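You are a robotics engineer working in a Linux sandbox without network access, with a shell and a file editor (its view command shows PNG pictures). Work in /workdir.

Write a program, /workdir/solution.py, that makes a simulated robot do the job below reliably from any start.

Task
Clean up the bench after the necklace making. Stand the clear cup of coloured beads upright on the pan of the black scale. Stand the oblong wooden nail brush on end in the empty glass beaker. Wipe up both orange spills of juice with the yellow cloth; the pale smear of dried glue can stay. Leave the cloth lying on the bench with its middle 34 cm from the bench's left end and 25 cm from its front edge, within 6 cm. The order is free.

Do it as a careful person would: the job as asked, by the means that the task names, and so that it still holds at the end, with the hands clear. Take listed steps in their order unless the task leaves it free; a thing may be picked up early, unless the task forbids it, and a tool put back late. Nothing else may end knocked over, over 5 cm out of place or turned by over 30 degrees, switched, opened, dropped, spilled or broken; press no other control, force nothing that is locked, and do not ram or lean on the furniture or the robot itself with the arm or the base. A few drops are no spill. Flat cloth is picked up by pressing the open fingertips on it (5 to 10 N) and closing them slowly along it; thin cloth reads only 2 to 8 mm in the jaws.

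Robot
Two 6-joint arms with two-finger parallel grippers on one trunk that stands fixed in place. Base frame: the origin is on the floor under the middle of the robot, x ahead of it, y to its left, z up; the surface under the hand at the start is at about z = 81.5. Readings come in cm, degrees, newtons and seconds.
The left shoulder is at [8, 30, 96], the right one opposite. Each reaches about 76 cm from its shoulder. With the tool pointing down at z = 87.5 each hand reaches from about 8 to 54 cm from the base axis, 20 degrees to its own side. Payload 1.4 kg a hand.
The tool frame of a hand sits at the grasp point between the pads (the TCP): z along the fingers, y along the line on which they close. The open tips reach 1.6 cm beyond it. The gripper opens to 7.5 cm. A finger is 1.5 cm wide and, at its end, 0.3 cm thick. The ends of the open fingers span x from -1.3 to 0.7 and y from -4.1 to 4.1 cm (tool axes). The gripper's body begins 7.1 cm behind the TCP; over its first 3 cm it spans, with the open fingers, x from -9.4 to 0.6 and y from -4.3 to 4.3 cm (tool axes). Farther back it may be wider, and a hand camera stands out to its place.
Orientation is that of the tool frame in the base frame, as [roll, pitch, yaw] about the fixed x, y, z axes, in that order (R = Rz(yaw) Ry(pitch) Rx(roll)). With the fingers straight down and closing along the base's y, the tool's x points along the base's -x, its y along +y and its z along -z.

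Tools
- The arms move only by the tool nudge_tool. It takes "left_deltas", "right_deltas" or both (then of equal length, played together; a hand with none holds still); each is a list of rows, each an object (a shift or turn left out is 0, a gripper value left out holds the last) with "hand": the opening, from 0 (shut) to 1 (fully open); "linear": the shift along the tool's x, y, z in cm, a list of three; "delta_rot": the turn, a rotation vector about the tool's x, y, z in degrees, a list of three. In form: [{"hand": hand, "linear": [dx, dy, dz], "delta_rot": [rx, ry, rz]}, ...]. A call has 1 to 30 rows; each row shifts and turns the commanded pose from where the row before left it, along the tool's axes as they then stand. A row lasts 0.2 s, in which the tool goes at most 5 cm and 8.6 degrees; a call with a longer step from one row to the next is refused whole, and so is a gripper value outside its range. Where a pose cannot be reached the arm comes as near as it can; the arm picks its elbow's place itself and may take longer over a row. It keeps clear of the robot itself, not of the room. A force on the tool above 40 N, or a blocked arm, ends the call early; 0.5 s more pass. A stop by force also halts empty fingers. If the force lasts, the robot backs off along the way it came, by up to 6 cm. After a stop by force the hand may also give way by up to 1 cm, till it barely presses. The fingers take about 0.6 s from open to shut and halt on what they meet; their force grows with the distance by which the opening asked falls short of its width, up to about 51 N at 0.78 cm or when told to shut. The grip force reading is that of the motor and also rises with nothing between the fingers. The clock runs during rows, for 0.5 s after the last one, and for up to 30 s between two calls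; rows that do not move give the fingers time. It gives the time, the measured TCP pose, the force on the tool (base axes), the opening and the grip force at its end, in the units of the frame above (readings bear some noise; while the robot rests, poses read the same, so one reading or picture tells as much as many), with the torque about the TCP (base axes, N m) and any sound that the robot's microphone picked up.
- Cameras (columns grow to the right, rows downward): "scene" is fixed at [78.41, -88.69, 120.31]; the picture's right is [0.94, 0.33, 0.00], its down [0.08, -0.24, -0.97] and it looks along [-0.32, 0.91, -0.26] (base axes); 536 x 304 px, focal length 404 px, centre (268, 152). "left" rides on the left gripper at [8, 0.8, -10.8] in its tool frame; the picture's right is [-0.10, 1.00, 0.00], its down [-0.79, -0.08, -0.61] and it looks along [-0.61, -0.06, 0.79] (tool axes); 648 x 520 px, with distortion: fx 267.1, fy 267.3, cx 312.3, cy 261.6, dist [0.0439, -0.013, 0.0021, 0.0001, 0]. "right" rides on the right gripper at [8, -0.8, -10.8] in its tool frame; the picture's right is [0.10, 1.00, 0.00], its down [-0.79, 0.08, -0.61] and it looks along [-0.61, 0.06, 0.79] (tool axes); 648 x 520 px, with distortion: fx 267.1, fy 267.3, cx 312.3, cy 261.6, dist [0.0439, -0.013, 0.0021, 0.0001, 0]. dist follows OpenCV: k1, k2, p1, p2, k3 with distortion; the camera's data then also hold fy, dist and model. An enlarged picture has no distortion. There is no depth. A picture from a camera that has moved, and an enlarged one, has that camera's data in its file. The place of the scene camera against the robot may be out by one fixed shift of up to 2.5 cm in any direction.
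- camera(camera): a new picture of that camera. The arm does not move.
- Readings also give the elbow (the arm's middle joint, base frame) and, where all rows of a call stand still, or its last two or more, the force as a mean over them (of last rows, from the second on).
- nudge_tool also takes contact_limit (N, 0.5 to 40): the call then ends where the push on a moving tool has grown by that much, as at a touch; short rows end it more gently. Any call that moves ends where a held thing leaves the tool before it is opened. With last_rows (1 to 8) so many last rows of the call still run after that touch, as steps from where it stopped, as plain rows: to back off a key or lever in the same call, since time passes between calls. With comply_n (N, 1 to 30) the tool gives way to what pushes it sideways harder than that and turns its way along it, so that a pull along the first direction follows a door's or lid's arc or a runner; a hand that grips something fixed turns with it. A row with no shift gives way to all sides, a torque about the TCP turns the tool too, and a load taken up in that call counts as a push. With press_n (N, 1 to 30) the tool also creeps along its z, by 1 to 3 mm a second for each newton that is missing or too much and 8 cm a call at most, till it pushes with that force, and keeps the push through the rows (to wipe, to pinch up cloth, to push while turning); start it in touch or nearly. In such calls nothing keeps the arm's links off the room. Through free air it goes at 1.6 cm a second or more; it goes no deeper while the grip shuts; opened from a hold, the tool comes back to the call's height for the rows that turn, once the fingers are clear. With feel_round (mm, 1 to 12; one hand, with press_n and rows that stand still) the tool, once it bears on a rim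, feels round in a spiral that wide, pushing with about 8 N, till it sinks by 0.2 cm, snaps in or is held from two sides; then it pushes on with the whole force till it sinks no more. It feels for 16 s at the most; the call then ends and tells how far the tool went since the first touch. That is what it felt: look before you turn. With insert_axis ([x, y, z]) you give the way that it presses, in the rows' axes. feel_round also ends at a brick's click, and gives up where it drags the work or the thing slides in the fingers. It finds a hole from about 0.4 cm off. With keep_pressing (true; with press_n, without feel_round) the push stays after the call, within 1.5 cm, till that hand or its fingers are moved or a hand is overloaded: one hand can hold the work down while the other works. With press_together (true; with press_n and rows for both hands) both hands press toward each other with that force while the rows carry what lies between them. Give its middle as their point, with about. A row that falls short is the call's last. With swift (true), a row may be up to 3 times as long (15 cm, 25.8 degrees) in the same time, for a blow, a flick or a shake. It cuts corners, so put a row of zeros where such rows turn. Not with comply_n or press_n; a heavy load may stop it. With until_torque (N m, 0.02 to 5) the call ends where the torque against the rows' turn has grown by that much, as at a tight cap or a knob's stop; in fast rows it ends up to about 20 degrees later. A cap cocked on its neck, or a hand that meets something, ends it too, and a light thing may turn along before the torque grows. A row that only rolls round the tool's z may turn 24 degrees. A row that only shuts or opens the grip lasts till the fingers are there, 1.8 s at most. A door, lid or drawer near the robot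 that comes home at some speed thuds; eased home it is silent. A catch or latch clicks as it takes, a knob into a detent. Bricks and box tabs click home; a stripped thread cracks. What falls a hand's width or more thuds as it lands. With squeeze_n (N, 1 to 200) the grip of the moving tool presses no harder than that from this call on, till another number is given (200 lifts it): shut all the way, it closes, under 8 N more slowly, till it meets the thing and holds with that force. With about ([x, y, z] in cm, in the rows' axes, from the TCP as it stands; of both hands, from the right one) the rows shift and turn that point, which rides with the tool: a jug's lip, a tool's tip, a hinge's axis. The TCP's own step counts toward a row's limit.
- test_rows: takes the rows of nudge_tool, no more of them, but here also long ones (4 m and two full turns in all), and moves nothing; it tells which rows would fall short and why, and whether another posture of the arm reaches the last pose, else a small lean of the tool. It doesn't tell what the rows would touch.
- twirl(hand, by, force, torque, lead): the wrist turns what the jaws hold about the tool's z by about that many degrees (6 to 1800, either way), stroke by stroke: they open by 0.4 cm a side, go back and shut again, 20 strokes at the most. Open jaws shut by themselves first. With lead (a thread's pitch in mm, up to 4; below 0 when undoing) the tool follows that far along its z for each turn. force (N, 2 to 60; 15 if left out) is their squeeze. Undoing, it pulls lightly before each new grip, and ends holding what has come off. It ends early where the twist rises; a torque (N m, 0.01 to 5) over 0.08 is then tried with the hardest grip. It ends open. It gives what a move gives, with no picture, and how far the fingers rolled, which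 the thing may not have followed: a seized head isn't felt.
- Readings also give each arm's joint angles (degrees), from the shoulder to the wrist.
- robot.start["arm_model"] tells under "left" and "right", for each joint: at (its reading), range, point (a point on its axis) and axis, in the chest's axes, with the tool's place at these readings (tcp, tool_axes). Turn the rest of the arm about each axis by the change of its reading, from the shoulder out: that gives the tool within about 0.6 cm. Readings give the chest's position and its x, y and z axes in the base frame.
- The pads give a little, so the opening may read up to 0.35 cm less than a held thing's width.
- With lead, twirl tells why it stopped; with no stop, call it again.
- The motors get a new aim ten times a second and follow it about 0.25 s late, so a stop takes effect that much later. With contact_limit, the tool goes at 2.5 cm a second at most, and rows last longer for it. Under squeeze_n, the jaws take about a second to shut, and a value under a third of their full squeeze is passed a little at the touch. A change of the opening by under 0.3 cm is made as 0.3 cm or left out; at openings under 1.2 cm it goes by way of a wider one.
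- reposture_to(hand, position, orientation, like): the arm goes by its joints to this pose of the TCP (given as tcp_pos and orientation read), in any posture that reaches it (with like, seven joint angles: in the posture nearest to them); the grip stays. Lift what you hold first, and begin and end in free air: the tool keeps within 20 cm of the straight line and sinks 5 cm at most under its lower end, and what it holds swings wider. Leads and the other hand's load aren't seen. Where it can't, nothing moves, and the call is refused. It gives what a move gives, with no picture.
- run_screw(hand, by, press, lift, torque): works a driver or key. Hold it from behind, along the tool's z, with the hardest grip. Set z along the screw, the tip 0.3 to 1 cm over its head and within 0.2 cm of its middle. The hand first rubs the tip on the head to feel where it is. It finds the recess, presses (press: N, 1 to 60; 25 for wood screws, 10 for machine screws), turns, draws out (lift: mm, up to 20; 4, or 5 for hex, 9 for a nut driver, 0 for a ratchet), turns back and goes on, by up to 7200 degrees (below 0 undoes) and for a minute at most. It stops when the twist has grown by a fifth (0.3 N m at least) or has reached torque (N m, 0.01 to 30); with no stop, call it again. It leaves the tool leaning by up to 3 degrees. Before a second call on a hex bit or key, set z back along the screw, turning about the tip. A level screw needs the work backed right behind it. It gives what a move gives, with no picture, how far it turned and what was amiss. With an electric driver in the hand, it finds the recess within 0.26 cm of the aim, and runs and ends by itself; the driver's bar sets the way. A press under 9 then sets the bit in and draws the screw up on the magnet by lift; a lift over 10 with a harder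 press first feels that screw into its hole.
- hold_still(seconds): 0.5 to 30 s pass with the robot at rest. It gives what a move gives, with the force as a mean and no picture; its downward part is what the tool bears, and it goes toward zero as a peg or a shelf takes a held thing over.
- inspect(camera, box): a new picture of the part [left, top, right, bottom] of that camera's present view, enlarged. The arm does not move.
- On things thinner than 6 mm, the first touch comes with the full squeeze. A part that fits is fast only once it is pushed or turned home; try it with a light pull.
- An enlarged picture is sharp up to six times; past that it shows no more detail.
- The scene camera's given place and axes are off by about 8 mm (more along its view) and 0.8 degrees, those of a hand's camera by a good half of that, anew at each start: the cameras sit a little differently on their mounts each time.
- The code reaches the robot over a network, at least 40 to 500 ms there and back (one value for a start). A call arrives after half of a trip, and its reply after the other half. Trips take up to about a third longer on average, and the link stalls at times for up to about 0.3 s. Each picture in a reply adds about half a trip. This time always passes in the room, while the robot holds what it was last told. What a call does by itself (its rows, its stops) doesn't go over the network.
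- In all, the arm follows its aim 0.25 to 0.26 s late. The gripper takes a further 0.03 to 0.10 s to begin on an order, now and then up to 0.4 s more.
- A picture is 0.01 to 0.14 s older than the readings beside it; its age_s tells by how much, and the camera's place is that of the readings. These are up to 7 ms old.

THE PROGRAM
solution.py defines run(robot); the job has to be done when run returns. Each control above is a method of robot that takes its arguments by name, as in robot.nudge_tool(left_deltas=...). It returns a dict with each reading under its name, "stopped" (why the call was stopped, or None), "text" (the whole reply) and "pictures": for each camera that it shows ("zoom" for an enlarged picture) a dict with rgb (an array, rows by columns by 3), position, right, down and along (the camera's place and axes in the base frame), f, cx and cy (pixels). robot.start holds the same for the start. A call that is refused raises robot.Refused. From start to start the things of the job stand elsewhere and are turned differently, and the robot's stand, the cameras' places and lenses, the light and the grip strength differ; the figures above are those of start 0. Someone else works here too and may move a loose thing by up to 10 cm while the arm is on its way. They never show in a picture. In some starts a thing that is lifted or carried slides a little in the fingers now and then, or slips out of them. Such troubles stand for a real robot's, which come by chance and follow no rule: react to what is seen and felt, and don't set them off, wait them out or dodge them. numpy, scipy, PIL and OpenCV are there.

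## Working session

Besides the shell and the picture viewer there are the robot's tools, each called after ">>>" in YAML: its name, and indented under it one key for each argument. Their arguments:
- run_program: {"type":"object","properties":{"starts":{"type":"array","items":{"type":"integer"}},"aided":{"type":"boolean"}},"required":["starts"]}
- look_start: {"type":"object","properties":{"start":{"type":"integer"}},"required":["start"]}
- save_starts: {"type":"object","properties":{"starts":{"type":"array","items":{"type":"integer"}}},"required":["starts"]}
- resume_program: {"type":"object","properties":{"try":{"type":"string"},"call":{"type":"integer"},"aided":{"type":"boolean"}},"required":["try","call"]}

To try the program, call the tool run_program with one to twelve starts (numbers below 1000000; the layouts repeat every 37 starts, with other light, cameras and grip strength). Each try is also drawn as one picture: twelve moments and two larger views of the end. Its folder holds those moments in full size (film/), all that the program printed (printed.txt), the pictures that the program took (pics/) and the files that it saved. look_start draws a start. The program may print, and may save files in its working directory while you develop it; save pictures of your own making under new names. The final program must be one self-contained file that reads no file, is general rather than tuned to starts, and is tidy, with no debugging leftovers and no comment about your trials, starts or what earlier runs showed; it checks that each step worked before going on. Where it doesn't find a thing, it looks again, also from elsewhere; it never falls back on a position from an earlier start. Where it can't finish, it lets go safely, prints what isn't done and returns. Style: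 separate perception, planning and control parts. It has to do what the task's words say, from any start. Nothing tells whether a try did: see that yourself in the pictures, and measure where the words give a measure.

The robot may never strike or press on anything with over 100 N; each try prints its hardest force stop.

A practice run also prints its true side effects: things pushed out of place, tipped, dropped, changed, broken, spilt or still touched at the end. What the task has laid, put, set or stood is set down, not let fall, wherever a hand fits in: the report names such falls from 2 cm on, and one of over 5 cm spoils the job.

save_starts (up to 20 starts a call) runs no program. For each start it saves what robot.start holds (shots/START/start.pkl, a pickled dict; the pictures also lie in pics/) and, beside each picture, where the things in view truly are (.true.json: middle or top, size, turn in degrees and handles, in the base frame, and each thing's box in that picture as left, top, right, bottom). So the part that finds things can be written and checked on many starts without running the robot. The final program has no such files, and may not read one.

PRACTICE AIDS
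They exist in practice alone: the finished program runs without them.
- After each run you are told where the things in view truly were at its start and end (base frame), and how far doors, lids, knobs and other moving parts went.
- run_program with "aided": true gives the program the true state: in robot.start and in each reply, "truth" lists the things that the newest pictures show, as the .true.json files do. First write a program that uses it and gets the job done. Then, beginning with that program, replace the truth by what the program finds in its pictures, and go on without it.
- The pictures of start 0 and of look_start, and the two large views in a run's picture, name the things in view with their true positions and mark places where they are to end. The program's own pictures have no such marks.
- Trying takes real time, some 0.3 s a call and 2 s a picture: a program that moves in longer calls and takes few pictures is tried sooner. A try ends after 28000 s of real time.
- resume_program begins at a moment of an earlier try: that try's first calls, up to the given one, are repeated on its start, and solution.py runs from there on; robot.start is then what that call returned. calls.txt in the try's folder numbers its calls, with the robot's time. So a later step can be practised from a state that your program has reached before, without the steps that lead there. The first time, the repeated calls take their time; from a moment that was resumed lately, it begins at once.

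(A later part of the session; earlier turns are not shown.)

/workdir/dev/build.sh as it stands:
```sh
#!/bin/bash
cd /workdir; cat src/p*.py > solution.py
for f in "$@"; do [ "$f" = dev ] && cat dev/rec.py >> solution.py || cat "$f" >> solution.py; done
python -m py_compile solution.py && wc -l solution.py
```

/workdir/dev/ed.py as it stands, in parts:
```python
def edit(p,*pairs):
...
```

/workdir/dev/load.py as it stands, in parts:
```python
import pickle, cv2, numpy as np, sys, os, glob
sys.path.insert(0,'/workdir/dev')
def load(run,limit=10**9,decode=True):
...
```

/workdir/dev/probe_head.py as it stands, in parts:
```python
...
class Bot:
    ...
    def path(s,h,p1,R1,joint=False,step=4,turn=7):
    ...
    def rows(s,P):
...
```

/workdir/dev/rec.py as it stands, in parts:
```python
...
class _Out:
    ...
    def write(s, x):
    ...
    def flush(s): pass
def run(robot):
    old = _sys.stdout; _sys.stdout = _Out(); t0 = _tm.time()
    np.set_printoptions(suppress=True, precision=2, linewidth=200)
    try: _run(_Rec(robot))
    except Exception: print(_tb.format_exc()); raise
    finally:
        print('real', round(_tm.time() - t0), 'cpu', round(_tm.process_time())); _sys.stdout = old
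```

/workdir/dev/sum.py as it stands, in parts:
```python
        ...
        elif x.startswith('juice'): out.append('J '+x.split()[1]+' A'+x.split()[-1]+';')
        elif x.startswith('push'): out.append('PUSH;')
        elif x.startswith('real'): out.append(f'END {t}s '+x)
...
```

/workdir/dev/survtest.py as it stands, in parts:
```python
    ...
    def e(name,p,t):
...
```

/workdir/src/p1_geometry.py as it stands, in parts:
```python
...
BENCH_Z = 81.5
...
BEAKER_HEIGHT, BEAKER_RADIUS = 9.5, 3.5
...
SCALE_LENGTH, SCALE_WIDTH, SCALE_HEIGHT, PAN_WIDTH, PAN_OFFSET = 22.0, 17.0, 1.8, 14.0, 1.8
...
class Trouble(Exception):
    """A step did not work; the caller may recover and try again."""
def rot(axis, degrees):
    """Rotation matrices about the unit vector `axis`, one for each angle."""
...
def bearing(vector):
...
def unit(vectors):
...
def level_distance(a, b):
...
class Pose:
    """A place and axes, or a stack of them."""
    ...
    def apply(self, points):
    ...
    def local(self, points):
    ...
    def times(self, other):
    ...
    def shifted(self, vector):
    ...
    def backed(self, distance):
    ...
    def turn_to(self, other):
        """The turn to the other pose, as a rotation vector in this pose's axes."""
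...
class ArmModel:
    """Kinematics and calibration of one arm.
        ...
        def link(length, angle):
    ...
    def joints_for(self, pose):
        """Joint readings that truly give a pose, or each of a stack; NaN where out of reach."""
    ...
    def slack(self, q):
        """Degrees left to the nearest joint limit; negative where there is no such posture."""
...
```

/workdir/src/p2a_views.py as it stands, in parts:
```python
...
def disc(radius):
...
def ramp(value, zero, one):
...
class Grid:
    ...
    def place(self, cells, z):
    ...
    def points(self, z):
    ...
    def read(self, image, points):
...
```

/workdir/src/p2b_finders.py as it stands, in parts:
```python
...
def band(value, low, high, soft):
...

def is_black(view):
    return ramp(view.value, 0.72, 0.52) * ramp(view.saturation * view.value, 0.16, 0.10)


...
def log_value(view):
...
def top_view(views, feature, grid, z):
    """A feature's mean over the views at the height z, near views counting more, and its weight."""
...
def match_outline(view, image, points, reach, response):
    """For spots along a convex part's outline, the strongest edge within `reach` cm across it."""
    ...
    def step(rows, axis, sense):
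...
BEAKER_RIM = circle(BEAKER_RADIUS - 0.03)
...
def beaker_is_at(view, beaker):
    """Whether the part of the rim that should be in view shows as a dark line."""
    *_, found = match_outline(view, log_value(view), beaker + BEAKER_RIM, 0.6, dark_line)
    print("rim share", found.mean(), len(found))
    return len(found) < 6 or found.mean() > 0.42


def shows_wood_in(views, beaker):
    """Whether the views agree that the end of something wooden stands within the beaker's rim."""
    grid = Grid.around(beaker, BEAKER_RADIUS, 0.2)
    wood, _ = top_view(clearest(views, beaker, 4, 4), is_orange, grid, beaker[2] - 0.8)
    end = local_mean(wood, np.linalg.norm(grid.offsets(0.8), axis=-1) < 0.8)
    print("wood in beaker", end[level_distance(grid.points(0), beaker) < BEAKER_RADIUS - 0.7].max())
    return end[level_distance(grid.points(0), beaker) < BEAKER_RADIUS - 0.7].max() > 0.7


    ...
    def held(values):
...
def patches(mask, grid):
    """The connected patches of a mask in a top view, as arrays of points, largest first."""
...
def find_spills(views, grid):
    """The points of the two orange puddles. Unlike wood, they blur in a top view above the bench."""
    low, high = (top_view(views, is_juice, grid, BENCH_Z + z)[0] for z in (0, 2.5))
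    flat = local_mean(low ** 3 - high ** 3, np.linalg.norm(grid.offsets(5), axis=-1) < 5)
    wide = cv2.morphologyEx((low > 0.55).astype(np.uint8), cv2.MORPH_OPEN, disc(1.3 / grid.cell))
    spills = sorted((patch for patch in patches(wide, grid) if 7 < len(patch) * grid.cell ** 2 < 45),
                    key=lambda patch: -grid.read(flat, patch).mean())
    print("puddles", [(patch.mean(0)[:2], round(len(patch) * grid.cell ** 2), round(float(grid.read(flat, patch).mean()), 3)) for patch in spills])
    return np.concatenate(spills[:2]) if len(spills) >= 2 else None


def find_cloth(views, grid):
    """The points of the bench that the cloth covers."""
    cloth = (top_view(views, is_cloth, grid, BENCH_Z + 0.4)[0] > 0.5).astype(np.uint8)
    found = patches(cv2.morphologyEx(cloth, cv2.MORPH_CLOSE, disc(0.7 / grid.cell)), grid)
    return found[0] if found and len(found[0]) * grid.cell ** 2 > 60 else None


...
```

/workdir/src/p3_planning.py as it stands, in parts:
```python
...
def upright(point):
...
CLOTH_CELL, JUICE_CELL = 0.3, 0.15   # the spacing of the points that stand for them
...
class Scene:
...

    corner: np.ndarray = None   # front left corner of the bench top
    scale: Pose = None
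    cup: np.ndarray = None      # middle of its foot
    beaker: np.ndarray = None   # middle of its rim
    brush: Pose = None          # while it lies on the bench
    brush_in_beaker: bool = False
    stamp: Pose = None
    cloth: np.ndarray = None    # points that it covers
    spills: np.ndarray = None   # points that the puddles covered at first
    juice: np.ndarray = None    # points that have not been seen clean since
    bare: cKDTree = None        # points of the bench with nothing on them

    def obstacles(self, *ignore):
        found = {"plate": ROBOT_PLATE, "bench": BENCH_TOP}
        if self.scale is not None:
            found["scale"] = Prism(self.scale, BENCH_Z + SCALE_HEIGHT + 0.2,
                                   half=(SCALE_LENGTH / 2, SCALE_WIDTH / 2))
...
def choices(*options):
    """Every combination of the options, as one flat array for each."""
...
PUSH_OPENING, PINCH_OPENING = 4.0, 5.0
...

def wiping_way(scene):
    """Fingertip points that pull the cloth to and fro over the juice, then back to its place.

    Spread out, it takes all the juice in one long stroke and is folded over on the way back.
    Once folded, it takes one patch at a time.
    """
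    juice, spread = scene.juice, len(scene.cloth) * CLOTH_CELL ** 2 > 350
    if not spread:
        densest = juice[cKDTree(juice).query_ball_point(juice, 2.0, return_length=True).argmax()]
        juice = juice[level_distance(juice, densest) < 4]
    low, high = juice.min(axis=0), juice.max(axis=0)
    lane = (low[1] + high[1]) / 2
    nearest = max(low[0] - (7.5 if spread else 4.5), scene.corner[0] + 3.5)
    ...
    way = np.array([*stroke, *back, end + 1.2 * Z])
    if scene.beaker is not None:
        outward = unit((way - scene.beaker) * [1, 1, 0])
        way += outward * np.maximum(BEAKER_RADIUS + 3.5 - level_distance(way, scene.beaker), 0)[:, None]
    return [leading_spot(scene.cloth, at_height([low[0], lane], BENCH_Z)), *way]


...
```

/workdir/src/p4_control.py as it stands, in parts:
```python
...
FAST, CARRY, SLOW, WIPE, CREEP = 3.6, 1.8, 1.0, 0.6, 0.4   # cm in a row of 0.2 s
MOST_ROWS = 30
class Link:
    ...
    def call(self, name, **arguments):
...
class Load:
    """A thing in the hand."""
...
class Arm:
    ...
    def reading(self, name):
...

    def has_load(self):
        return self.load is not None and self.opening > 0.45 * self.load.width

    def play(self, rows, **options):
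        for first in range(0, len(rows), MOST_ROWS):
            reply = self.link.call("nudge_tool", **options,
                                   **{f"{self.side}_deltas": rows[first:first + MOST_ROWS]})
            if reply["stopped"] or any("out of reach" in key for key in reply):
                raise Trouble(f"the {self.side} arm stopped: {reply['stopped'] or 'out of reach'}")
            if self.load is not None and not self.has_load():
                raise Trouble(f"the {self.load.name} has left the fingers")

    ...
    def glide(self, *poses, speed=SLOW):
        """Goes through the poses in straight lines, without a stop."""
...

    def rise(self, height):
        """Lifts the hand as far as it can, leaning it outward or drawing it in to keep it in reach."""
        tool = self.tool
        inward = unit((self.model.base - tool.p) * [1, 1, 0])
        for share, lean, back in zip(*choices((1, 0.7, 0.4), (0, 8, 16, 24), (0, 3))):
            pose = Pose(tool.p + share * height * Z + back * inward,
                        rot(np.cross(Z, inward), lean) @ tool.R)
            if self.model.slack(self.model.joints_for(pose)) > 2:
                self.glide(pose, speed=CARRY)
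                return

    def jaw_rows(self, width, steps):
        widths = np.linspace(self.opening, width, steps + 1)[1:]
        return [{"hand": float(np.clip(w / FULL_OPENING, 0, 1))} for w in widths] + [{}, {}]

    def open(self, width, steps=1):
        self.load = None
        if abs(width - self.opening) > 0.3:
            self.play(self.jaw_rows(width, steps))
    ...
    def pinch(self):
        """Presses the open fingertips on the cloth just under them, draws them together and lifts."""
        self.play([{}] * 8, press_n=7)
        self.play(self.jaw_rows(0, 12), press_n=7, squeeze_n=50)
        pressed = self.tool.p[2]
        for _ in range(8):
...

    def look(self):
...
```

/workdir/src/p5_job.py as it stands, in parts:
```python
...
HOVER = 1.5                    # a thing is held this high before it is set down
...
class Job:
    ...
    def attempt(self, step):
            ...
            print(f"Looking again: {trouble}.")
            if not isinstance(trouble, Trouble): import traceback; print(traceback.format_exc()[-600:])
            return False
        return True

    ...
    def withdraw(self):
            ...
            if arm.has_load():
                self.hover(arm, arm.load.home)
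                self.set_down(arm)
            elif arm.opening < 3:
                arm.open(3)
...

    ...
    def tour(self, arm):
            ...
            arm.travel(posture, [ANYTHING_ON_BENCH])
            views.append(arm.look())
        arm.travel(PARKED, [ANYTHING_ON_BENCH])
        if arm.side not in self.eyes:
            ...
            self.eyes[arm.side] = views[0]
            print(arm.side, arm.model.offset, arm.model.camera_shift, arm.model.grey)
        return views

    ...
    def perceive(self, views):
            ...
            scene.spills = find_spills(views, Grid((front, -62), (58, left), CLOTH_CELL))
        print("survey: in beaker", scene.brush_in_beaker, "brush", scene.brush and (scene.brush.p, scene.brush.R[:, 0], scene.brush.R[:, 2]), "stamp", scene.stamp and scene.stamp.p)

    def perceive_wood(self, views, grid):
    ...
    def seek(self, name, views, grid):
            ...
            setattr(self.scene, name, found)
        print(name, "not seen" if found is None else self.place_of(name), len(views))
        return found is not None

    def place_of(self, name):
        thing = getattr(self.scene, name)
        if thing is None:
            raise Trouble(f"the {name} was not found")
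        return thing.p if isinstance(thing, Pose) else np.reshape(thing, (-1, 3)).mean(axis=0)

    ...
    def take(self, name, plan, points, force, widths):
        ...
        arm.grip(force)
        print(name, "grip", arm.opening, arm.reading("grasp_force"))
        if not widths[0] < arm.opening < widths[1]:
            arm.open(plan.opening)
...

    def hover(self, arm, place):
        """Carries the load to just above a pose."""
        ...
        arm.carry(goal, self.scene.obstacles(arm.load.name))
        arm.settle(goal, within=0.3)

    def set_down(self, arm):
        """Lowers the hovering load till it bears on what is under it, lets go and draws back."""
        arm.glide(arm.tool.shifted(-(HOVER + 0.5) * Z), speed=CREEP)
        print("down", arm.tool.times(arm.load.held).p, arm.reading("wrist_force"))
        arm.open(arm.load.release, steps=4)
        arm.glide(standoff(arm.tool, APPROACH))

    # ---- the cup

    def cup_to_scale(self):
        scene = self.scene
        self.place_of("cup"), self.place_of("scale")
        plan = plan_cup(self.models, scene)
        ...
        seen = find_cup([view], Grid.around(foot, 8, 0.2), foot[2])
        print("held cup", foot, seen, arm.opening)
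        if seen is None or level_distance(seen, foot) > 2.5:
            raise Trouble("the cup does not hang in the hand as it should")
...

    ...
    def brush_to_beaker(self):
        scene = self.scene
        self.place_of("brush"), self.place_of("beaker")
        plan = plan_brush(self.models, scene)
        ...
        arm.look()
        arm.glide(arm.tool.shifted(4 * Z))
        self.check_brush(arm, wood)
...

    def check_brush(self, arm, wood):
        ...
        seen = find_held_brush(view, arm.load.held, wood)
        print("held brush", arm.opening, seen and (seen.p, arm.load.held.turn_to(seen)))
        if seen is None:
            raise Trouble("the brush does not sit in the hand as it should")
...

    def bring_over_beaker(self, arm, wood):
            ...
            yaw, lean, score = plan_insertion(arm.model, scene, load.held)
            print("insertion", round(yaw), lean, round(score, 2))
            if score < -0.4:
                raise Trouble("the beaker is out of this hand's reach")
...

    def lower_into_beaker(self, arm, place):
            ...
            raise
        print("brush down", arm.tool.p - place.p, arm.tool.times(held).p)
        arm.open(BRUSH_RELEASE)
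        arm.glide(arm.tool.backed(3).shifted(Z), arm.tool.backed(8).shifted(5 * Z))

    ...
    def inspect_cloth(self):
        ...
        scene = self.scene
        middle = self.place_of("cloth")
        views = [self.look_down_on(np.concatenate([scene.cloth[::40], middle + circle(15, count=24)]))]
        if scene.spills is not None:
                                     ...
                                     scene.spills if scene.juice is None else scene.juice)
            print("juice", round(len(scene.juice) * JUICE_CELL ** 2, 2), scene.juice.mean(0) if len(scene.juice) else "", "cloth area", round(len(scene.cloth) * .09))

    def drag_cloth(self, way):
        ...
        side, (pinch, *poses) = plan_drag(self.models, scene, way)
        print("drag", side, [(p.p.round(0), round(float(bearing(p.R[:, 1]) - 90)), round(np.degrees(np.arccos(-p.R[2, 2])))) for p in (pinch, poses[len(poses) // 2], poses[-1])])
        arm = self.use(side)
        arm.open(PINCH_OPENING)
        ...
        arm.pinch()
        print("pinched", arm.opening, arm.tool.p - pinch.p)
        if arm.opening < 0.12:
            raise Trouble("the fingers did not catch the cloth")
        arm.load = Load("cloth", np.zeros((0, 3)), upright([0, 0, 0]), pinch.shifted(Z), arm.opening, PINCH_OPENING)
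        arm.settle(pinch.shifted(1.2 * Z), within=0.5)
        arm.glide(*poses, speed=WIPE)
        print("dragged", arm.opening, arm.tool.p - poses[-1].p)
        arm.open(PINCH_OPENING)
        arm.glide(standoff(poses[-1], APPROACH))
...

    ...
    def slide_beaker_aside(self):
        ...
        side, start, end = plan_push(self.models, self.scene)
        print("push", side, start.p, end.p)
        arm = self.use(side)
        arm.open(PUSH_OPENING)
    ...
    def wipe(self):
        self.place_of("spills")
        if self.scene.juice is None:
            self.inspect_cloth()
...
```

```bash
cd /workdir && rm -rf /tmp/src_ctx6a && cp -r src /tmp/src_ctx6a && cat dev/ed.py && cat > /tmp/e1.py <<'EOF'
import sys; sys.path.insert(0,'/workdir/dev')
from ed import *
edit('p2b_finders.py',
('''def is_black(view):''','''def is_card(view):
    return band(view.hue, 328, 348, 8) * ramp(view.saturation, 0.12, 0.25) * ramp(view.value, 0.4, 0.6)


def is_black(view):'''),
('''    print("rim share", found.mean(), len(found))\n''',''),
('''    print("wood in beaker", end[level_distance(grid.points(0), beaker) < BEAKER_RADIUS - 0.7].max())\n''',''),
('''    print("puddles", [(patch.mean(0)[:2], round(len(patch) * grid.cell ** 2), round(float(grid.read(flat, patch).mean()), 3)) for patch in spills])\n''',''),
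('''def find_cloth(views, grid):
    """The points of the bench that the cloth covers."""
    cloth = (top_view(views, is_cloth, grid, BENCH_Z + 0.4)[0] > 0.5).astype(np.uint8)
    found = patches(cv2.morphologyEx(cloth, cv2.MORPH_CLOSE, disc(0.7 / grid.cell)), grid)
    return found[0] if found and len(found[0]) * grid.cell ** 2 > 60 else None
''','''def find_sheet(views, grid, feature, z):
    """The points of the bench that a large flat thing of one colour covers."""
    mask = (top_view(views, feature, grid, z)[0] > 0.5).astype(np.uint8)
    found = patches(cv2.morphologyEx(mask, cv2.MORPH_CLOSE, disc(0.7 / grid.cell)), grid)
    return found[0] if found and len(found[0]) * grid.cell ** 2 > 50 else None


def find_cloth(views, grid):
    return find_sheet(views, grid, is_cloth, BENCH_Z + 0.4)


def find_card(views, grid):
    return find_sheet(views, grid, is_card, BENCH_Z)
'''))
edit('p3_planning.py',
('''    cloth: np.ndarray = None    # points that it covers
''','''    card: np.ndarray = None     # points that it covered at first
    cloth: np.ndarray = None    # points that it covers
'''),
('''def wiping_way(scene):''','''def kept_off(way, points, gap):
    """A way bent outward where it comes within `gap` of a thing's points."""
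    short = np.maximum(gap - cKDTree(points[:, :2]).query(way[:, :2])[0], 0)
    return way + short[:, None] * unit((way - points.mean(axis=0)) * [1, 1, 0])


def wiping_way(scene):'''),
('''        outward = unit((way - scene.beaker) * [1, 1, 0])
        way += outward * np.maximum(BEAKER_RADIUS + 3.5 - level_distance(way, scene.beaker), 0)[:, None]
''','''        way = kept_off(way, scene.beaker[None], BEAKER_RADIUS + 3.5)
    if scene.card is not None:
        way = kept_off(way, scene.card, 5.0)
'''))
edit('p4_control.py',
('''    def play(self, rows, **options):
        for first in range(0, len(rows), MOST_ROWS):
            reply = self.link.call("nudge_tool", **options,
                                   **{f"{self.side}_deltas": rows[first:first + MOST_ROWS]})
            if reply["stopped"] or any("out of reach" in key for key in reply):
                raise Trouble(f"the {self.side} arm stopped: {reply['stopped'] or 'out of reach'}")
''','''    def nudge(self, rows, **options):
        """Sends rows in one call. Returns why they were cut short, or None."""
        reply = self.link.call("nudge_tool", **options, **{f"{self.side}_deltas": rows})
        return reply["stopped"] or next((key for key in reply if "out of reach" in key), None)

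    def play(self, rows, **options):
        for first in range(0, len(rows), MOST_ROWS):
            stop = self.nudge(rows[first:first + MOST_ROWS], **options)
            if stop:
                raise Trouble(f"the {self.side} arm stopped: {stop}")
'''),
('''    def rise(self, height):
        """Lifts the hand as far as it can, leaning it outward or drawing it in to keep it in reach."""
        tool = self.tool
        inward = unit((self.model.base - tool.p) * [1, 1, 0])
        for share, lean, back in zip(*choices((1, 0.7, 0.4), (0, 8, 16, 24), (0, 3))):
            pose = Pose(tool.p + share * height * Z + back * inward,
                        rot(np.cross(Z, inward), lean) @ tool.R)
            if self.model.slack(self.model.joints_for(pose)) > 2:
                self.glide(pose, speed=CARRY)
                return
''','''    def rise(self, height):
        """Lifts the hand as far as it can, leaning it or shifting it to keep it in reach."""
        tool = self.tool
        inward = unit((self.model.base - tool.p) * [1, 1, 0])
        for share, lean, back in zip(*choices((1, 0.7, 0.4), (0, 8, -8, 16, 24), (0, 3))):
            pose = Pose(tool.p + share * height * Z + back * inward,
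                        rot(np.cross(Z, inward), lean) @ tool.R)
            if self.can_reach(pose):
                self.glide(pose, speed=CARRY)
                return

    def draw_back(self, length, height):
        """Draws the fingers back along themselves, then on and up as far as that is in reach."""
        tool = self.tool
        ends = [tool.backed(3 + share * (length - 3)).shifted(rise * height * Z)
                for share, rise in zip(*choices((1, 0.6, 0.3), (1, 0.6, 0.3)))]
        self.glide(tool.backed(3).shifted(Z), *[end for end in ends if self.can_reach(end)][:1])
'''),
('''    def has_load(self):''','''    def can_reach(self, pose):
        return self.model.slack(self.model.joints_for(pose)) > 2

    def has_load(self):'''),
('''        self.play(self.jaw_rows(0, 12), press_n=7, squeeze_n=50)
''','''        for steps in (12, 4, 3):   # folds that give way between the fingers end the call early
            if not self.nudge(self.jaw_rows(0, steps), press_n=7, squeeze_n=50):
                break
'''))
edit('p5_job.py',
('''            if not isinstance(trouble, Trouble): import traceback; print(traceback.format_exc()[-600:])\n''',''),
('''            print(arm.side, arm.model.offset, arm.model.camera_shift, arm.model.grey)\n''',''),
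('''        print("survey: in beaker", scene.brush_in_beaker, "brush", scene.brush and (scene.brush.p, scene.brush.R[:, 0], scene.brush.R[:, 2]), "stamp", scene.stamp and scene.stamp.p)\n''',
 '''        if scene.card is None:
            scene.card = find_card(views, grid)
'''),
('''        print(name, "not seen" if found is None else self.place_of(name), len(views))\n''',''),
('''        print(name, "grip", arm.opening, arm.reading("grasp_force"))\n''',''),
('''        print("down", arm.tool.times(arm.load.held).p, arm.reading("wrist_force"))\n''',''),
('''        print("held cup", foot, seen, arm.opening)\n''',''),
('''        print("held brush", arm.opening, seen and (seen.p, arm.load.held.turn_to(seen)))\n''',''),
('''            print("insertion", round(yaw), lean, round(score, 2))\n''',''),
('''        print("brush down", arm.tool.p - place.p, arm.tool.times(held).p)\n''',''),
('''            print("juice", round(len(scene.juice) * JUICE_CELL ** 2, 2), scene.juice.mean(0) if len(scene.juice) else "", "cloth area", round(len(scene.cloth) * .09))\n''',''),
('''        print("drag", side, [(p.p.round(0), round(float(bearing(p.R[:, 1]) - 90)), round(np.degrees(np.arccos(-p.R[2, 2])))) for p in (pinch, poses[len(poses) // 2], poses[-1])])\n''',''),
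('''        print("pinched", arm.opening, arm.tool.p - pinch.p)\n''',''),
('''        print("dragged", arm.opening, arm.tool.p - poses[-1].p)\n''',''),
('''        print("push", side, start.p, end.p)\n''',''),
('''        arm.look()
        arm.glide(arm.tool.shifted(4 * Z))''','''        arm.glide(arm.tool.shifted(4 * Z))'''),
('''within=0.3)
                arm.look()
''','''within=0.3)
'''),
('''        arm.glide(arm.tool.backed(3).shifted(Z), arm.tool.backed(8).shifted(5 * Z))''','''        arm.draw_back(8, 5)'''),
('''        self.place_of("cup"), self.place_of("scale")''','''        self.require("cup", "scale")'''),
('''        self.place_of("brush"), self.place_of("beaker")''','''        self.require("brush", "beaker")'''),
('''        self.place_of("spills")\n''','''        self.require("spills")\n'''),
('''        self.place_of("cloth")\n        self.drag_cloth''','''        self.require("cloth")\n        self.drag_cloth'''),
('''    def place_of(self, name):
        thing = getattr(self.scene, name)
        if thing is None:
            raise Trouble(f"the {name} was not found")
''','''    def require(self, *names):
        for name in names:
            if getattr(self.scene, name) is None:
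                raise Trouble(f"no {name} found")

    def place_of(self, name):
        self.require(name)
        thing = getattr(self.scene, name)
'''),
('''                self.hover(arm, arm.load.home)
                self.set_down(arm)
            elif''','''                self.put_back(arm)
            elif'''),
('''    # ---- the cup
''','''    def put_back(self, arm):
        """Sets the load down where it was taken or, if no way leads there, right under the hand."""
        try:
            self.hover(arm, arm.load.home)
        except Trouble:
            if not arm.has_load():
                raise
            lowest = arm.tool.apply(arm.carried)[:, 2].min()
            arm.glide(arm.tool.shifted((BENCH_Z + HOVER - lowest) * Z))
        self.set_down(arm)

    # ---- the cup
'''),
('''Load("cloth", np.zeros((0, 3)), upright([0, 0, 0]), pinch.shifted(Z), arm.opening, PINCH_OPENING)''',
 '''Load("cloth", np.array([1.6 * Z]), upright([0, 0, 0]), pinch.shifted(Z),
                        arm.opening, PINCH_OPENING)'''))
EOF
python3 /tmp/e1.py; grep -n "print(" src/*.py; grep -rh "out of reach" runs/0*/calls.txt | head -3; python3 - <<'EOF'
import sys; sys.path.insert(0,'/workdir/dev')
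from load import *
import glob
seen={}
for r in sorted(glob.glob('/workdir/runs/0*/rec.pkl'))[-30:]:
    for i,(n,k,x) in enumerate(load(r.split('/')[-2],decode=False)):
        for key in x:
            if 'reach' in key: seen.setdefault(key,(r,i,x[key]))
        if x.get('stopped'): seen.setdefault(x['stopped'][:70],(r,i))
for k,v in seen.items(): print(k,v)
EOF
```

```text
def edit(p,*pairs):
    p='/workdir/src/'+p; s=open(p).read()
    for a,b in pairs:
        assert s.count(a)==1,(p,a,s.count(a))
        s=s.replace(a,b)
    open(p,'w').write(s)
def between(p,a,b,new):
    """replace from the start of a up to (not including) b; b=None: to the end"""
    p='/workdir/src/'+p; s=open(p).read(); assert s.count(a)==1,(a,s.count(a)); i=s.index(a); j=len(s) if b is None else s.index(b,i+1)
    open(p,'w').write(s[:i]+new+s[j:])
src/p5_job.py:48:            print(f"Planning anew: {news}.")
src/p5_job.py:50:            print(f"Looking again: {trouble}.")
src/p5_job.py:427:        print(f"Not done: {name}.")
stopped in row 7 (left hand): the held thing left the tool; the comman ('/workdir/runs/015_start23/rec.pkl', 104)
stopped in row 11 (left hand): the held thing left the tool; the comma ('/workdir/runs/018_start60/rec.pkl', 312)
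stopped in row 8 (left hand): the held thing left the tool; the comman ('/workdir/runs/020_start27/rec.pkl', 137)
stopped in row 9 (right hand): the held thing left the tool; the comma ('/workdir/runs/020_start32/rec.pkl', 147)
```

```bash
cd /workdir && python3 - <<'EOF'
s=open('dev/rec.py').read()
if '_after' not in s:
    s=s.replace("def run(robot):\n    old", '''def _after(owner, name, log):
    f = owner[name] if isinstance(owner, dict) else getattr(owner, name)
    def g(*a, **k):
        r = f(*a, **k)
        x = log(r, *a, **k)
        if x is not None: print(*x)
        return r
    owner.__setitem__(name, g) if isinstance(owner, dict) else setattr(owner, name, g)
_G = globals()
_after(Job, 'seek', lambda r, s, n, v, g: (n, s.place_of(n) if r else 'not seen', len(v)))
_after(Job, 'perceive', lambda r, s, v: ('survey: in beaker', s.scene.brush_in_beaker, 'brush', s.scene.brush and (s.scene.brush.p, s.scene.brush.R[:, 0], s.scene.brush.R[:, 2]), 'stamp', s.scene.stamp and s.scene.stamp.p, 'card', None if s.scene.card is None else s.scene.card.mean(0)))
_after(Job, 'take', lambda r, s, n, *a: (n, 'grip', r.opening, r.reading('grasp_force')))
_after(Job, 'turn_brush', lambda r, s: ('turned', s.scene.brush.p))
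_after(Job, 'lower_into_beaker', lambda r, s, arm, place: ('released', place.p))
_after(Job, 'inspect_cloth', lambda r, s: None if s.scene.juice is None else ('juice', round(len(s.scene.juice) * JUICE_CELL ** 2, 2), s.scene.juice.mean(0) if len(s.scene.juice) else '', 'cloth area', round(len(s.scene.cloth) * .09)))
_after(Arm, 'pinch', lambda r, s: ('pinched', s.opening, s.tool.p))
_after(_G, 'calibrate_colour', lambda r, m, v: (m.side, m.offset, m.camera_shift, m.grey))
_after(_G, 'find_held_brush', lambda r, v, e, w: ('held brush', v.opening, r and (r.p, e.turn_to(r))))
_after(_G, 'beaker_is_at', lambda r, v, b: ('rim share', match_outline(v, log_value(v), b + BEAKER_RIM, 0.6, dark_line)[-1].mean(), r))
_after(_G, 'plan_cup', lambda r, m, s: ('cup plan', r.side, round(r.score, 2), 'short', s.scale.local(r.place.times(r.held).p) - [PAN_OFFSET, 0, 0]))
_after(_G, 'plan_push', lambda r, m, s: ('push', r[0], r[1].p, r[2].p))
_after(_G, 'plan_drag', lambda r, m, s, w: ('drag', r[0], [(p.p.round(0), round(float(bearing(p.R[:, 1]) - 90)), round(np.degrees(np.arccos(-p.R[2, 2])))) for p in (r[1][0], r[1][len(r[1]) // 2], r[1][-1])]))
_attempt = Job.attempt
def _logged(self, step):
    def f():
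        try: step()
        except (ValueError, IndexError): print(_tb.format_exc()[-700:]); raise
    self.tries[step] += 1
    r = _attempt(self, f)
    return r
Job.attempt = _logged
def run(robot):
    old''')
    open('dev/rec.py','w').write(s)
s=open('dev/sum.py').read()
s=s.replace("        elif x.startswith('push')","        elif x.startswith('turned'): out.append('TURN;')\n        elif x.startswith('brush grip'): out.append('bg'+x[10:]+';')\n        elif x.startswith('push')")
open('dev/sum.py','w').write(s)
EOF
dev/build.sh dev; cat dev/survtest.py; awk 'length>110 {print FILENAME": "FNR": "length}' src/*.py; python3 -m pyflakes --version 2>/dev/null || echo no pyflakes
```

```text
2056 solution.py
"""survtest.py [runs...] : first survey of each run against the truth"""
import sys,warnings,re; sys.path.insert(0,'/workdir/dev'); warnings.simplefilter('ignore')
from load import *
from multiprocessing import Pool
def one(run):
    S=parts(); S.print=print if os.environ.get('V') else lambda *a:None
    n=int(run.split('start')[1]); T=truth(n)
    M,V=calibrated(S,run,limit=45); k=nsurvey(run); views=V['left'][:k]+V['right'][:k]
    job=S.Job.__new__(S.Job); job.scene=S.Scene(); job.models=list(M.values())
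    try: job.perceive(views)
    except S.Trouble as t: return f'{run} {t}'
    sc=job.scene; out=run.ljust(13); sh=shift(n)
    def e(name,p,t):
        if p is None: return f' {name} NONE!!!'
        d=np.linalg.norm(np.asarray(p)[:2]-np.asarray(t)[:2]); return f' {name} {d:.1f}'+('!!!' if d>1.5 else '')
    out+=e('corner',sc.corner,np.array([20,40,0])+sh)+e('scale',sc.scale and sc.scale.p,np.array([60,-23,0])+sh)+e('cup',sc.cup,T['bead cup']['centre'])
    out+=e('beaker',sc.beaker,T['lab beaker']['centre'])+e('brush',sc.brush and sc.brush.p,T['nail brush']['centre'])+e('stamp',sc.stamp and sc.stamp.p,np.array([53,30,0])+sh)
    out+=e('cloth',None if sc.cloth is None else sc.cloth.mean(0),T['cleaning cloth']['centre'])
    out+=e('spills',None if sc.spills is None else sc.spills.mean(0),np.array([34.1,8.5,0])+sh)+(f' {len(sc.spills)*.09:.0f}' if sc.spills is not None else '')+(' INBEAKER!!!' if sc.brush_in_beaker else '')
    return out
if __name__=='__main__':
    runs=sys.argv[1:] or sorted(os.path.basename(r) for r in glob.glob('/workdir/runs/*_start*') if int(os.path.basename(r)[:3])>=9 and os.path.exists(r+'/rec.pkl') and os.path.basename(r)[:3] not in ('010','011','012','013'))
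    if os.environ.get("V"):
        for r in runs: print(one(r))
        sys.exit()
    with Pool(os.cpu_count()) as p:
        for o in p.imap(one,runs): print(o)
src/p2b_finders.py: 342: 114
src/p3_planning.py: 297: 111
src/p3_planning.py: 384: 119
src/p3_planning.py: 446: 111
src/p5_job.py: 110: 112
src/p5_job.py: 130: 112
src/p5_job.py: 151: 116
no pyflakes
```

```bash
cd /workdir && sed -i "s|    return out$|    return out+e('card',None if sc.card is None else sc.card.mean(0),np.array([32,27,0])+sh)|" dev/survtest.py && nproc && time python3 dev/survtest.py 2>&1 | sed 's/corner/co/;s/scale/sc/;s/beaker/bk/;s/brush/br/;s/stamp/st/;s/cloth/cl/;s/spills/sp/' | awk '/!!!|rror|not/ {print; next} {n++} END {print n" fine"}'
```

```text
2
015_start27   co 0.6 sc 1.1 cup 0.3 bk 0.2 br 1.6!!! st 0.6 cl 0.1 sp 0.1 37 card 0.4
40 fine
real	2m23.873s
user	4m33.485s
sys	0m1.973s
```

```bash
cd /workdir && cat > dev/mkresume.py <<'EOF'
"""mkresume.py RUN : writes dev/t_resume.py, which gives a resumed run the first start's arm data"""
import sys; sys.path.insert(0,'/workdir/dev')
from load import *
st=load(sys.argv[1],1,False)[0][2]
d={k:st[k] for k in ('arm_model','chest position','left_joint angles','right_joint angles')}
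open('/workdir/dev/t_resume.py','w').write(f'''
_FIRST = {json.loads(json.dumps(d,default=lambda a:np.asarray(a).tolist()))!r}
_init = ArmModel.__init__
ArmModel.__init__ = lambda self, side, start: _init(self, side, _FIRST)
''')
EOF
python3 dev/mkresume.py 018_start60; cat dev/t_nocloth.py; python3 dev/tr.py 018_start60 130 142; sed -n 134,141p runs/018_start60/calls.txt | cut -c1-150; dev/build.sh dev/t_resume.py dev/t_nocloth.py dev
```

```text
_unf = Job.unfinished
Job.unfinished = lambda self: {k: v for k, v in _unf(self).items() if "cloth" not in k and "juice" not in k}
130 l 228s 7 cmd [-0.1 -0.  -4.6] tcp [47.7 36.9 83.9] tilt 25 F [-9.2, 1.3, 0.9] w 6.16 0.0  
131 l 229s 3 cmd [ 0.2 -0.   0.2] tcp [47.9 37.  84. ] tilt 24 F [3.6, -0.9, -1.0] w 6.16 0.1  
132 l 230s 3 cmd [0. 0. 0.] tcp [48.  36.9 83.9] tilt 24 F [-2.0, 0.6, 1.2] w 3.51 50.5 {'squeeze_n': 50} 
133 camera
134 l 233s 7 cmd [ 0.1 -0.   4. ] tcp [47.6 36.9 86.8] tilt 25 F [0.3, 0.7, -2.0] w 3.51 50.6  
135 camera
136 l 236s 27 cmd [-12.6 -13.7  15. ] tcp [45.7 30.5 95.1] tilt 11 F [-0.4, -0.1, -1.7] w 0.0 39.0  stopped in row 7 (left hand): the held thing left the tool; 
137 l 237s 3 cmd [0. 0. 0.] tcp [45.7 30.5 95. ] tilt 11 F [-0.7, -0.6, -0.6] w 3.0 0.0  
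138 l 239s 8 cmd [-0.1  0.   9. ] tcp [ 45.8  30.4 104.2] tilt 11 F [-5.6, 1.4, -4.5] w 3.0 0.0  
139 l 243s 15 cmd [-33.1  -6.7  -0.2] tcp [ 21.2  51.6 102.3] tilt 2 F [2.8, 2.8, 2.6] w 3.0 0.0  
140 l 244s 3 cmd [0. 0. 0.] tcp [ 21.1  51.6 102.3] tilt 1 F [0.0, 0.2, 0.4] w 7.5 0.0  
141 l 246s 4 cmd [-5.1  1.9  0.1] tcp [ 16.4  54.  102.4] tilt 2 F [3.2, 2.0, 1.5] w 7.5 0.0  
142 camera
134 232.7 s nudge_tool
135 232.9 s camera
136 235.5 s nudge_tool
137 237.0 s nudge_tool
138 239.3 s nudge_tool
139 243.0 s nudge_tool
140 244.5 s nudge_tool
141 246.1 s nudge_tool
2064 solution.py
```

>>> resume_program:
  try: "018_start60"
  call: 140

```text
start 60: the program ran to its end; ended at 542 s after 188 calls; force stops 0; side effects: none; picture: runs/021_start60/film.png
truly, at the start (base frame, cm): bead cup middle [41.1, 1.8, 85.8], turned -106.0 degrees; kitchen scale pan top [66.8, 2.0, 83.3], turned -90.0 degrees; nail brush middle [45.2, 51.7, 83.2], turned 53.0 degrees; lab beaker middle [30.7, 15.0, 86.2], turned 98.0 degrees; cleaning cloth middle [61.2, 30.8, 81.6], its own corners [[48.9, 43.4, 81.6], [48.5, 19.5, 81.7], [72.7, 18.8, 81.6], [73.1, 42.7, 81.6]], 100% lying open; index card middle [37.0, 52.0, 81.6], turned -90.0 degrees; battery tester middle [62.0, -35.0, 82.9], turned -98.0 degrees; plywood offcut middle [57.0, -9.0, 81.8], turned -40.0 degrees; battery tray middle [61.0, -49.0, 82.4], turned -90.0 degrees; rubber stamp middle [58.0, 55.0, 85.4], turned -90.0 degrees; kitchen scale tare button middle [56.4, -3.5, 83.4], slid to -0.0 (shut 0.0, open 0.2); rechargeable battery middle [61.0, -53.2, 82.6], turned 0.0 degrees; battery charger middle [71.0, -20.0, 82.9], turned -90.0 degrees; charger switch middle [74.5, -22.7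, 84.6], turned to -12.0 degrees (shut -12.0, open 12.0); kitchen scale middle [65.0, 2.0, 82.4], turned -90.0 degrees; failed print middle [66.0, -58.0, 82.3], turned -90.0 degrees
truly, at the end (base frame, cm): bead cup middle [64.3, 0.3, 87.6], turned -155.0 degrees; kitchen scale pan top [66.8, 2.0, 83.3], turned -90.0 degrees; lab beaker middle [30.6, 15.0, 86.2], turned 97.0 degrees; cleaning cloth middle [61.2, 30.8, 81.6], its own corners [[49.0, 43.3, 81.6], [48.5, 19.5, 81.7], [72.7, 18.8, 81.6], [73.1, 42.7, 81.6]], 100% lying open; long workbench top [61.0, -20.0, 81.5], turned -90.0 degrees; index card middle [37.0, 52.0, 81.6], turned -90.0 degrees; rubber stamp middle [58.0, 55.0, 85.4], turned -90.0 degrees; cross screwdriver middle [55.0, -68.0, 83.0], turned -84.0 degrees; rechargeable battery middle [61.0, -53.2, 82.6], turned 0.0 degrees; rechargeable battery middle [61.0, -49.2, 82.6], turned 0.0 degrees; battery tray middle [61.0, -49.0, 82.4], turned -90.0 degrees
truly, parts that move: kitchen scale tare button slides from 0 (shut) to 2 (open) mm: -0 at the start, -0 to -0 on the way, -0 at the end; charger switch turns from -12 (shut) to 12 (open) degrees: -12 at the start, -12 to -12 on the way, -12 at the end; tester spring contact slides from 0 (shut) to 4 (open) mm: -0 at the start, -0 to -0 on the way, -0 at the end; right spring contact slides from 0 (shut) to 4 (open) mm: -0 at the start, -0 to -0 on the way, -0 at the end; test key slides from 0 (shut) to 2 (open) mm: -0 at the start, -0 to -0 on the way, -0 at the end; left spring contact slides from 0 (shut) to 4 (open) mm: -0 at the start, -0 to -0 on the way, -0 at the end; tools drawer slides from 0 (shut) to 350 (open) mm: 0 at the start, 0 to 0 on the way, 0 at the end
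```

```bash
cd /workdir && cut -c1-190 runs/021_start60/out.txt
```

```text
[16 265s] left [-0.51  0.    0.    1.73  0.52 -0.68] [ 0.39  0.1  -0.66] [189. 199. 202.]
[32 285s] right [-0.93  0.    0.    0.49 -1.1   0.51] [-0.34  0.12 -0.25] [208. 218. 221.]
[32 285s] scale [63.97  1.25 81.5 ] 16
[32 285s] cup [63.99  0.51 83.3 ] 16
[32 285s] cloth [61.21 30.89 81.5 ] 16
[32 285s] beaker [30.7  15.35 90.85] 16
[32 285s] survey: in beaker False brush (array([50.08, 35.15, 83.2 ]), array([-0.91,  0.42,  0.  ]), array([0., 0., 1.])) stamp [58.3 55.6 81.5] card [37.05 52.6  81.5 ]
[36 303s] brush not seen 1
[36 303s] Looking again: the brush is out of sight.
[73 355s] scale [64.56  1.85 81.5 ] 16
[73 355s] cup [64.21  0.48 83.3 ] 16
[73 355s] cloth [61.33 30.73 81.5 ] 16
[73 355s] beaker [30.89 15.04 90.93] 16
[73 355s] survey: in beaker False brush (array([47.69, 34.99, 86.1 ]), array([-0.01, -0.33,  0.94]), array([0.02, 0.94, 0.33])) stamp [58.5 55.8 81.5] card [37.05 52.6  81.5 ]
[77 368s] brush [47.87 35.02 85.74] 1
[79 371s] brush [47.78 34.97 85.89] 1
[82 377s] brush grip 3.5 51.3
[83 379s] Looking again: the left arm stopped: stopped in row 7 (left hand): the held thing left the tool; the commanded pose is now the measured one.
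[121 433s] scale [64.11  1.7  81.5 ] 16
[121 433s] cup [64.64  0.7  83.3 ] 16
[121 433s] cloth [61.1  31.11 81.5 ] 16
[121 433s] beaker [30.91 15.03 90.89] 16
[121 433s] survey: in beaker False brush (array([47.58, 34.29, 86.25]), array([-0.  , -0.01,  1.  ]), array([0.02, 1.  , 0.01])) stamp [58.4 55.7 81.5] card [37.05 52.6  81.5 ]
[124 444s] brush [47.28 34.26 86.21] 1
[125 446s] Planning anew: the brush has moved.
[128 450s] brush [47.31 34.5  86.25] 1
[130 453s] brush [47.52 34.   86.42] 1
[131 455s] Planning anew: the brush has moved.
[133 458s] brush [47.31 34.35 86.22] 1
[136 462s] brush [47.38 34.42 86.23] 1
[140 470s] brush grip 3.61 51.5
[142 472s] held brush 3.61 (array([0.33, 0.07, 3.71]), array([ 0.23,  0.59, -0.66]))
[144 478s] held brush 3.61 (array([0.45, 0.07, 4.3 ]), array([ 0.33, -6.56, -0.27]))
[144 478s] beaker [30.92 15.17 90.91] 1
[147 482s] held brush 3.61 (array([0.47, 0.08, 4.35]), array([ 0.23, -0.41, -0.31]))
[147 482s] rim share 1.0 True
[153 496s] released [30.36 15.42 90.87]
[188 542s] scale [64.16  1.41 81.5 ] 16
[188 542s] cup [64.13  0.42 83.3 ] 16
[188 542s] cloth [60.92 31.04 81.5 ] 16
[188 542s] beaker [30.57 15.28 90.9 ] 16
[188 542s] survey: in beaker True brush None stamp [58.  55.  81.5] card [37.05 52.6  81.5 ]
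[188 542s] real 458 cpu 48
```

View /workdir/runs/021_start60/film.png

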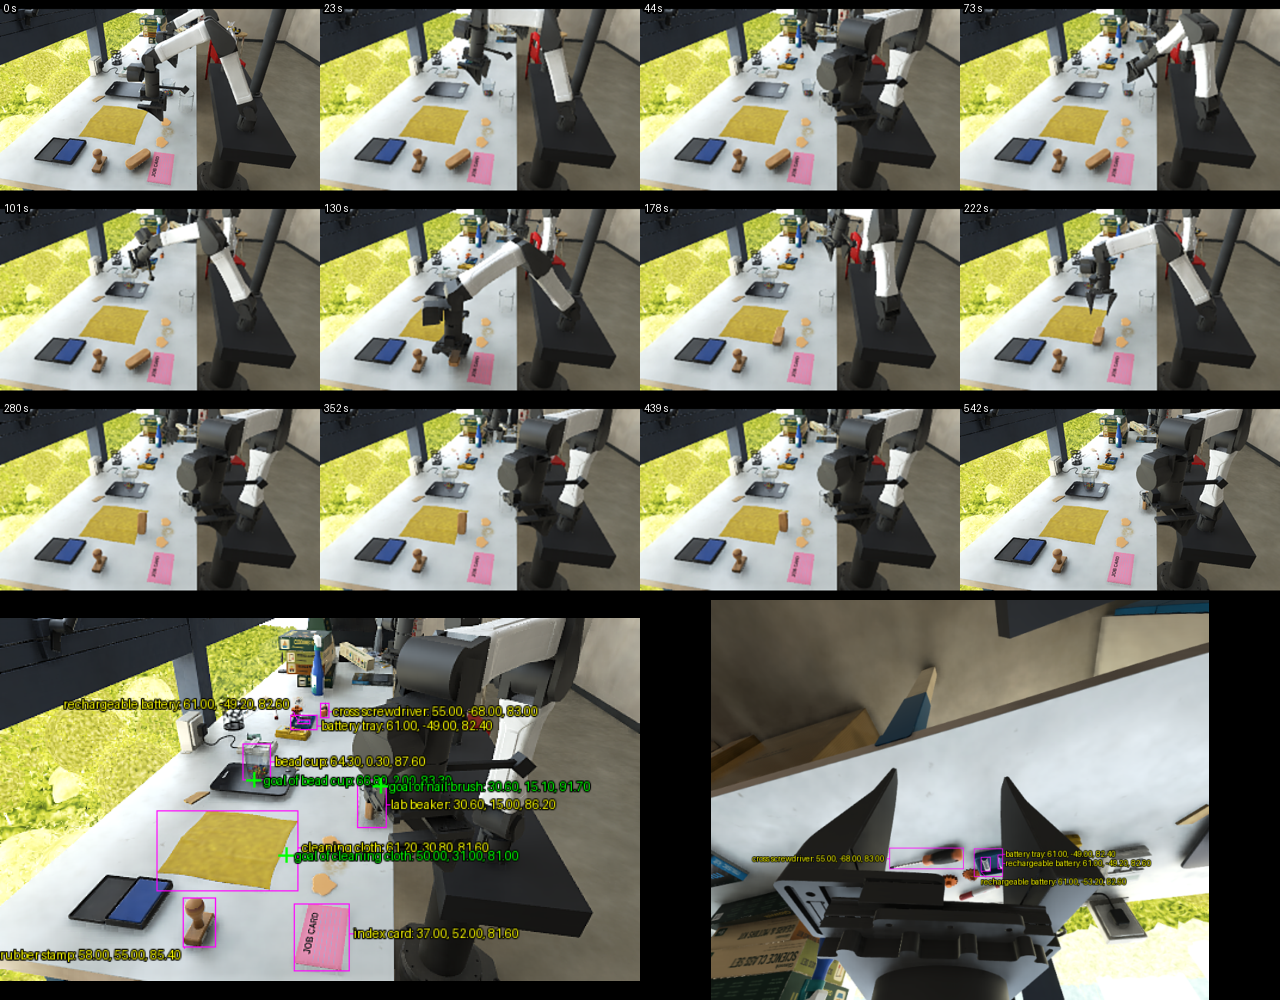

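```bash
cd /workdir && dev/build.sh dev
```

```text
2056 solution.py
```

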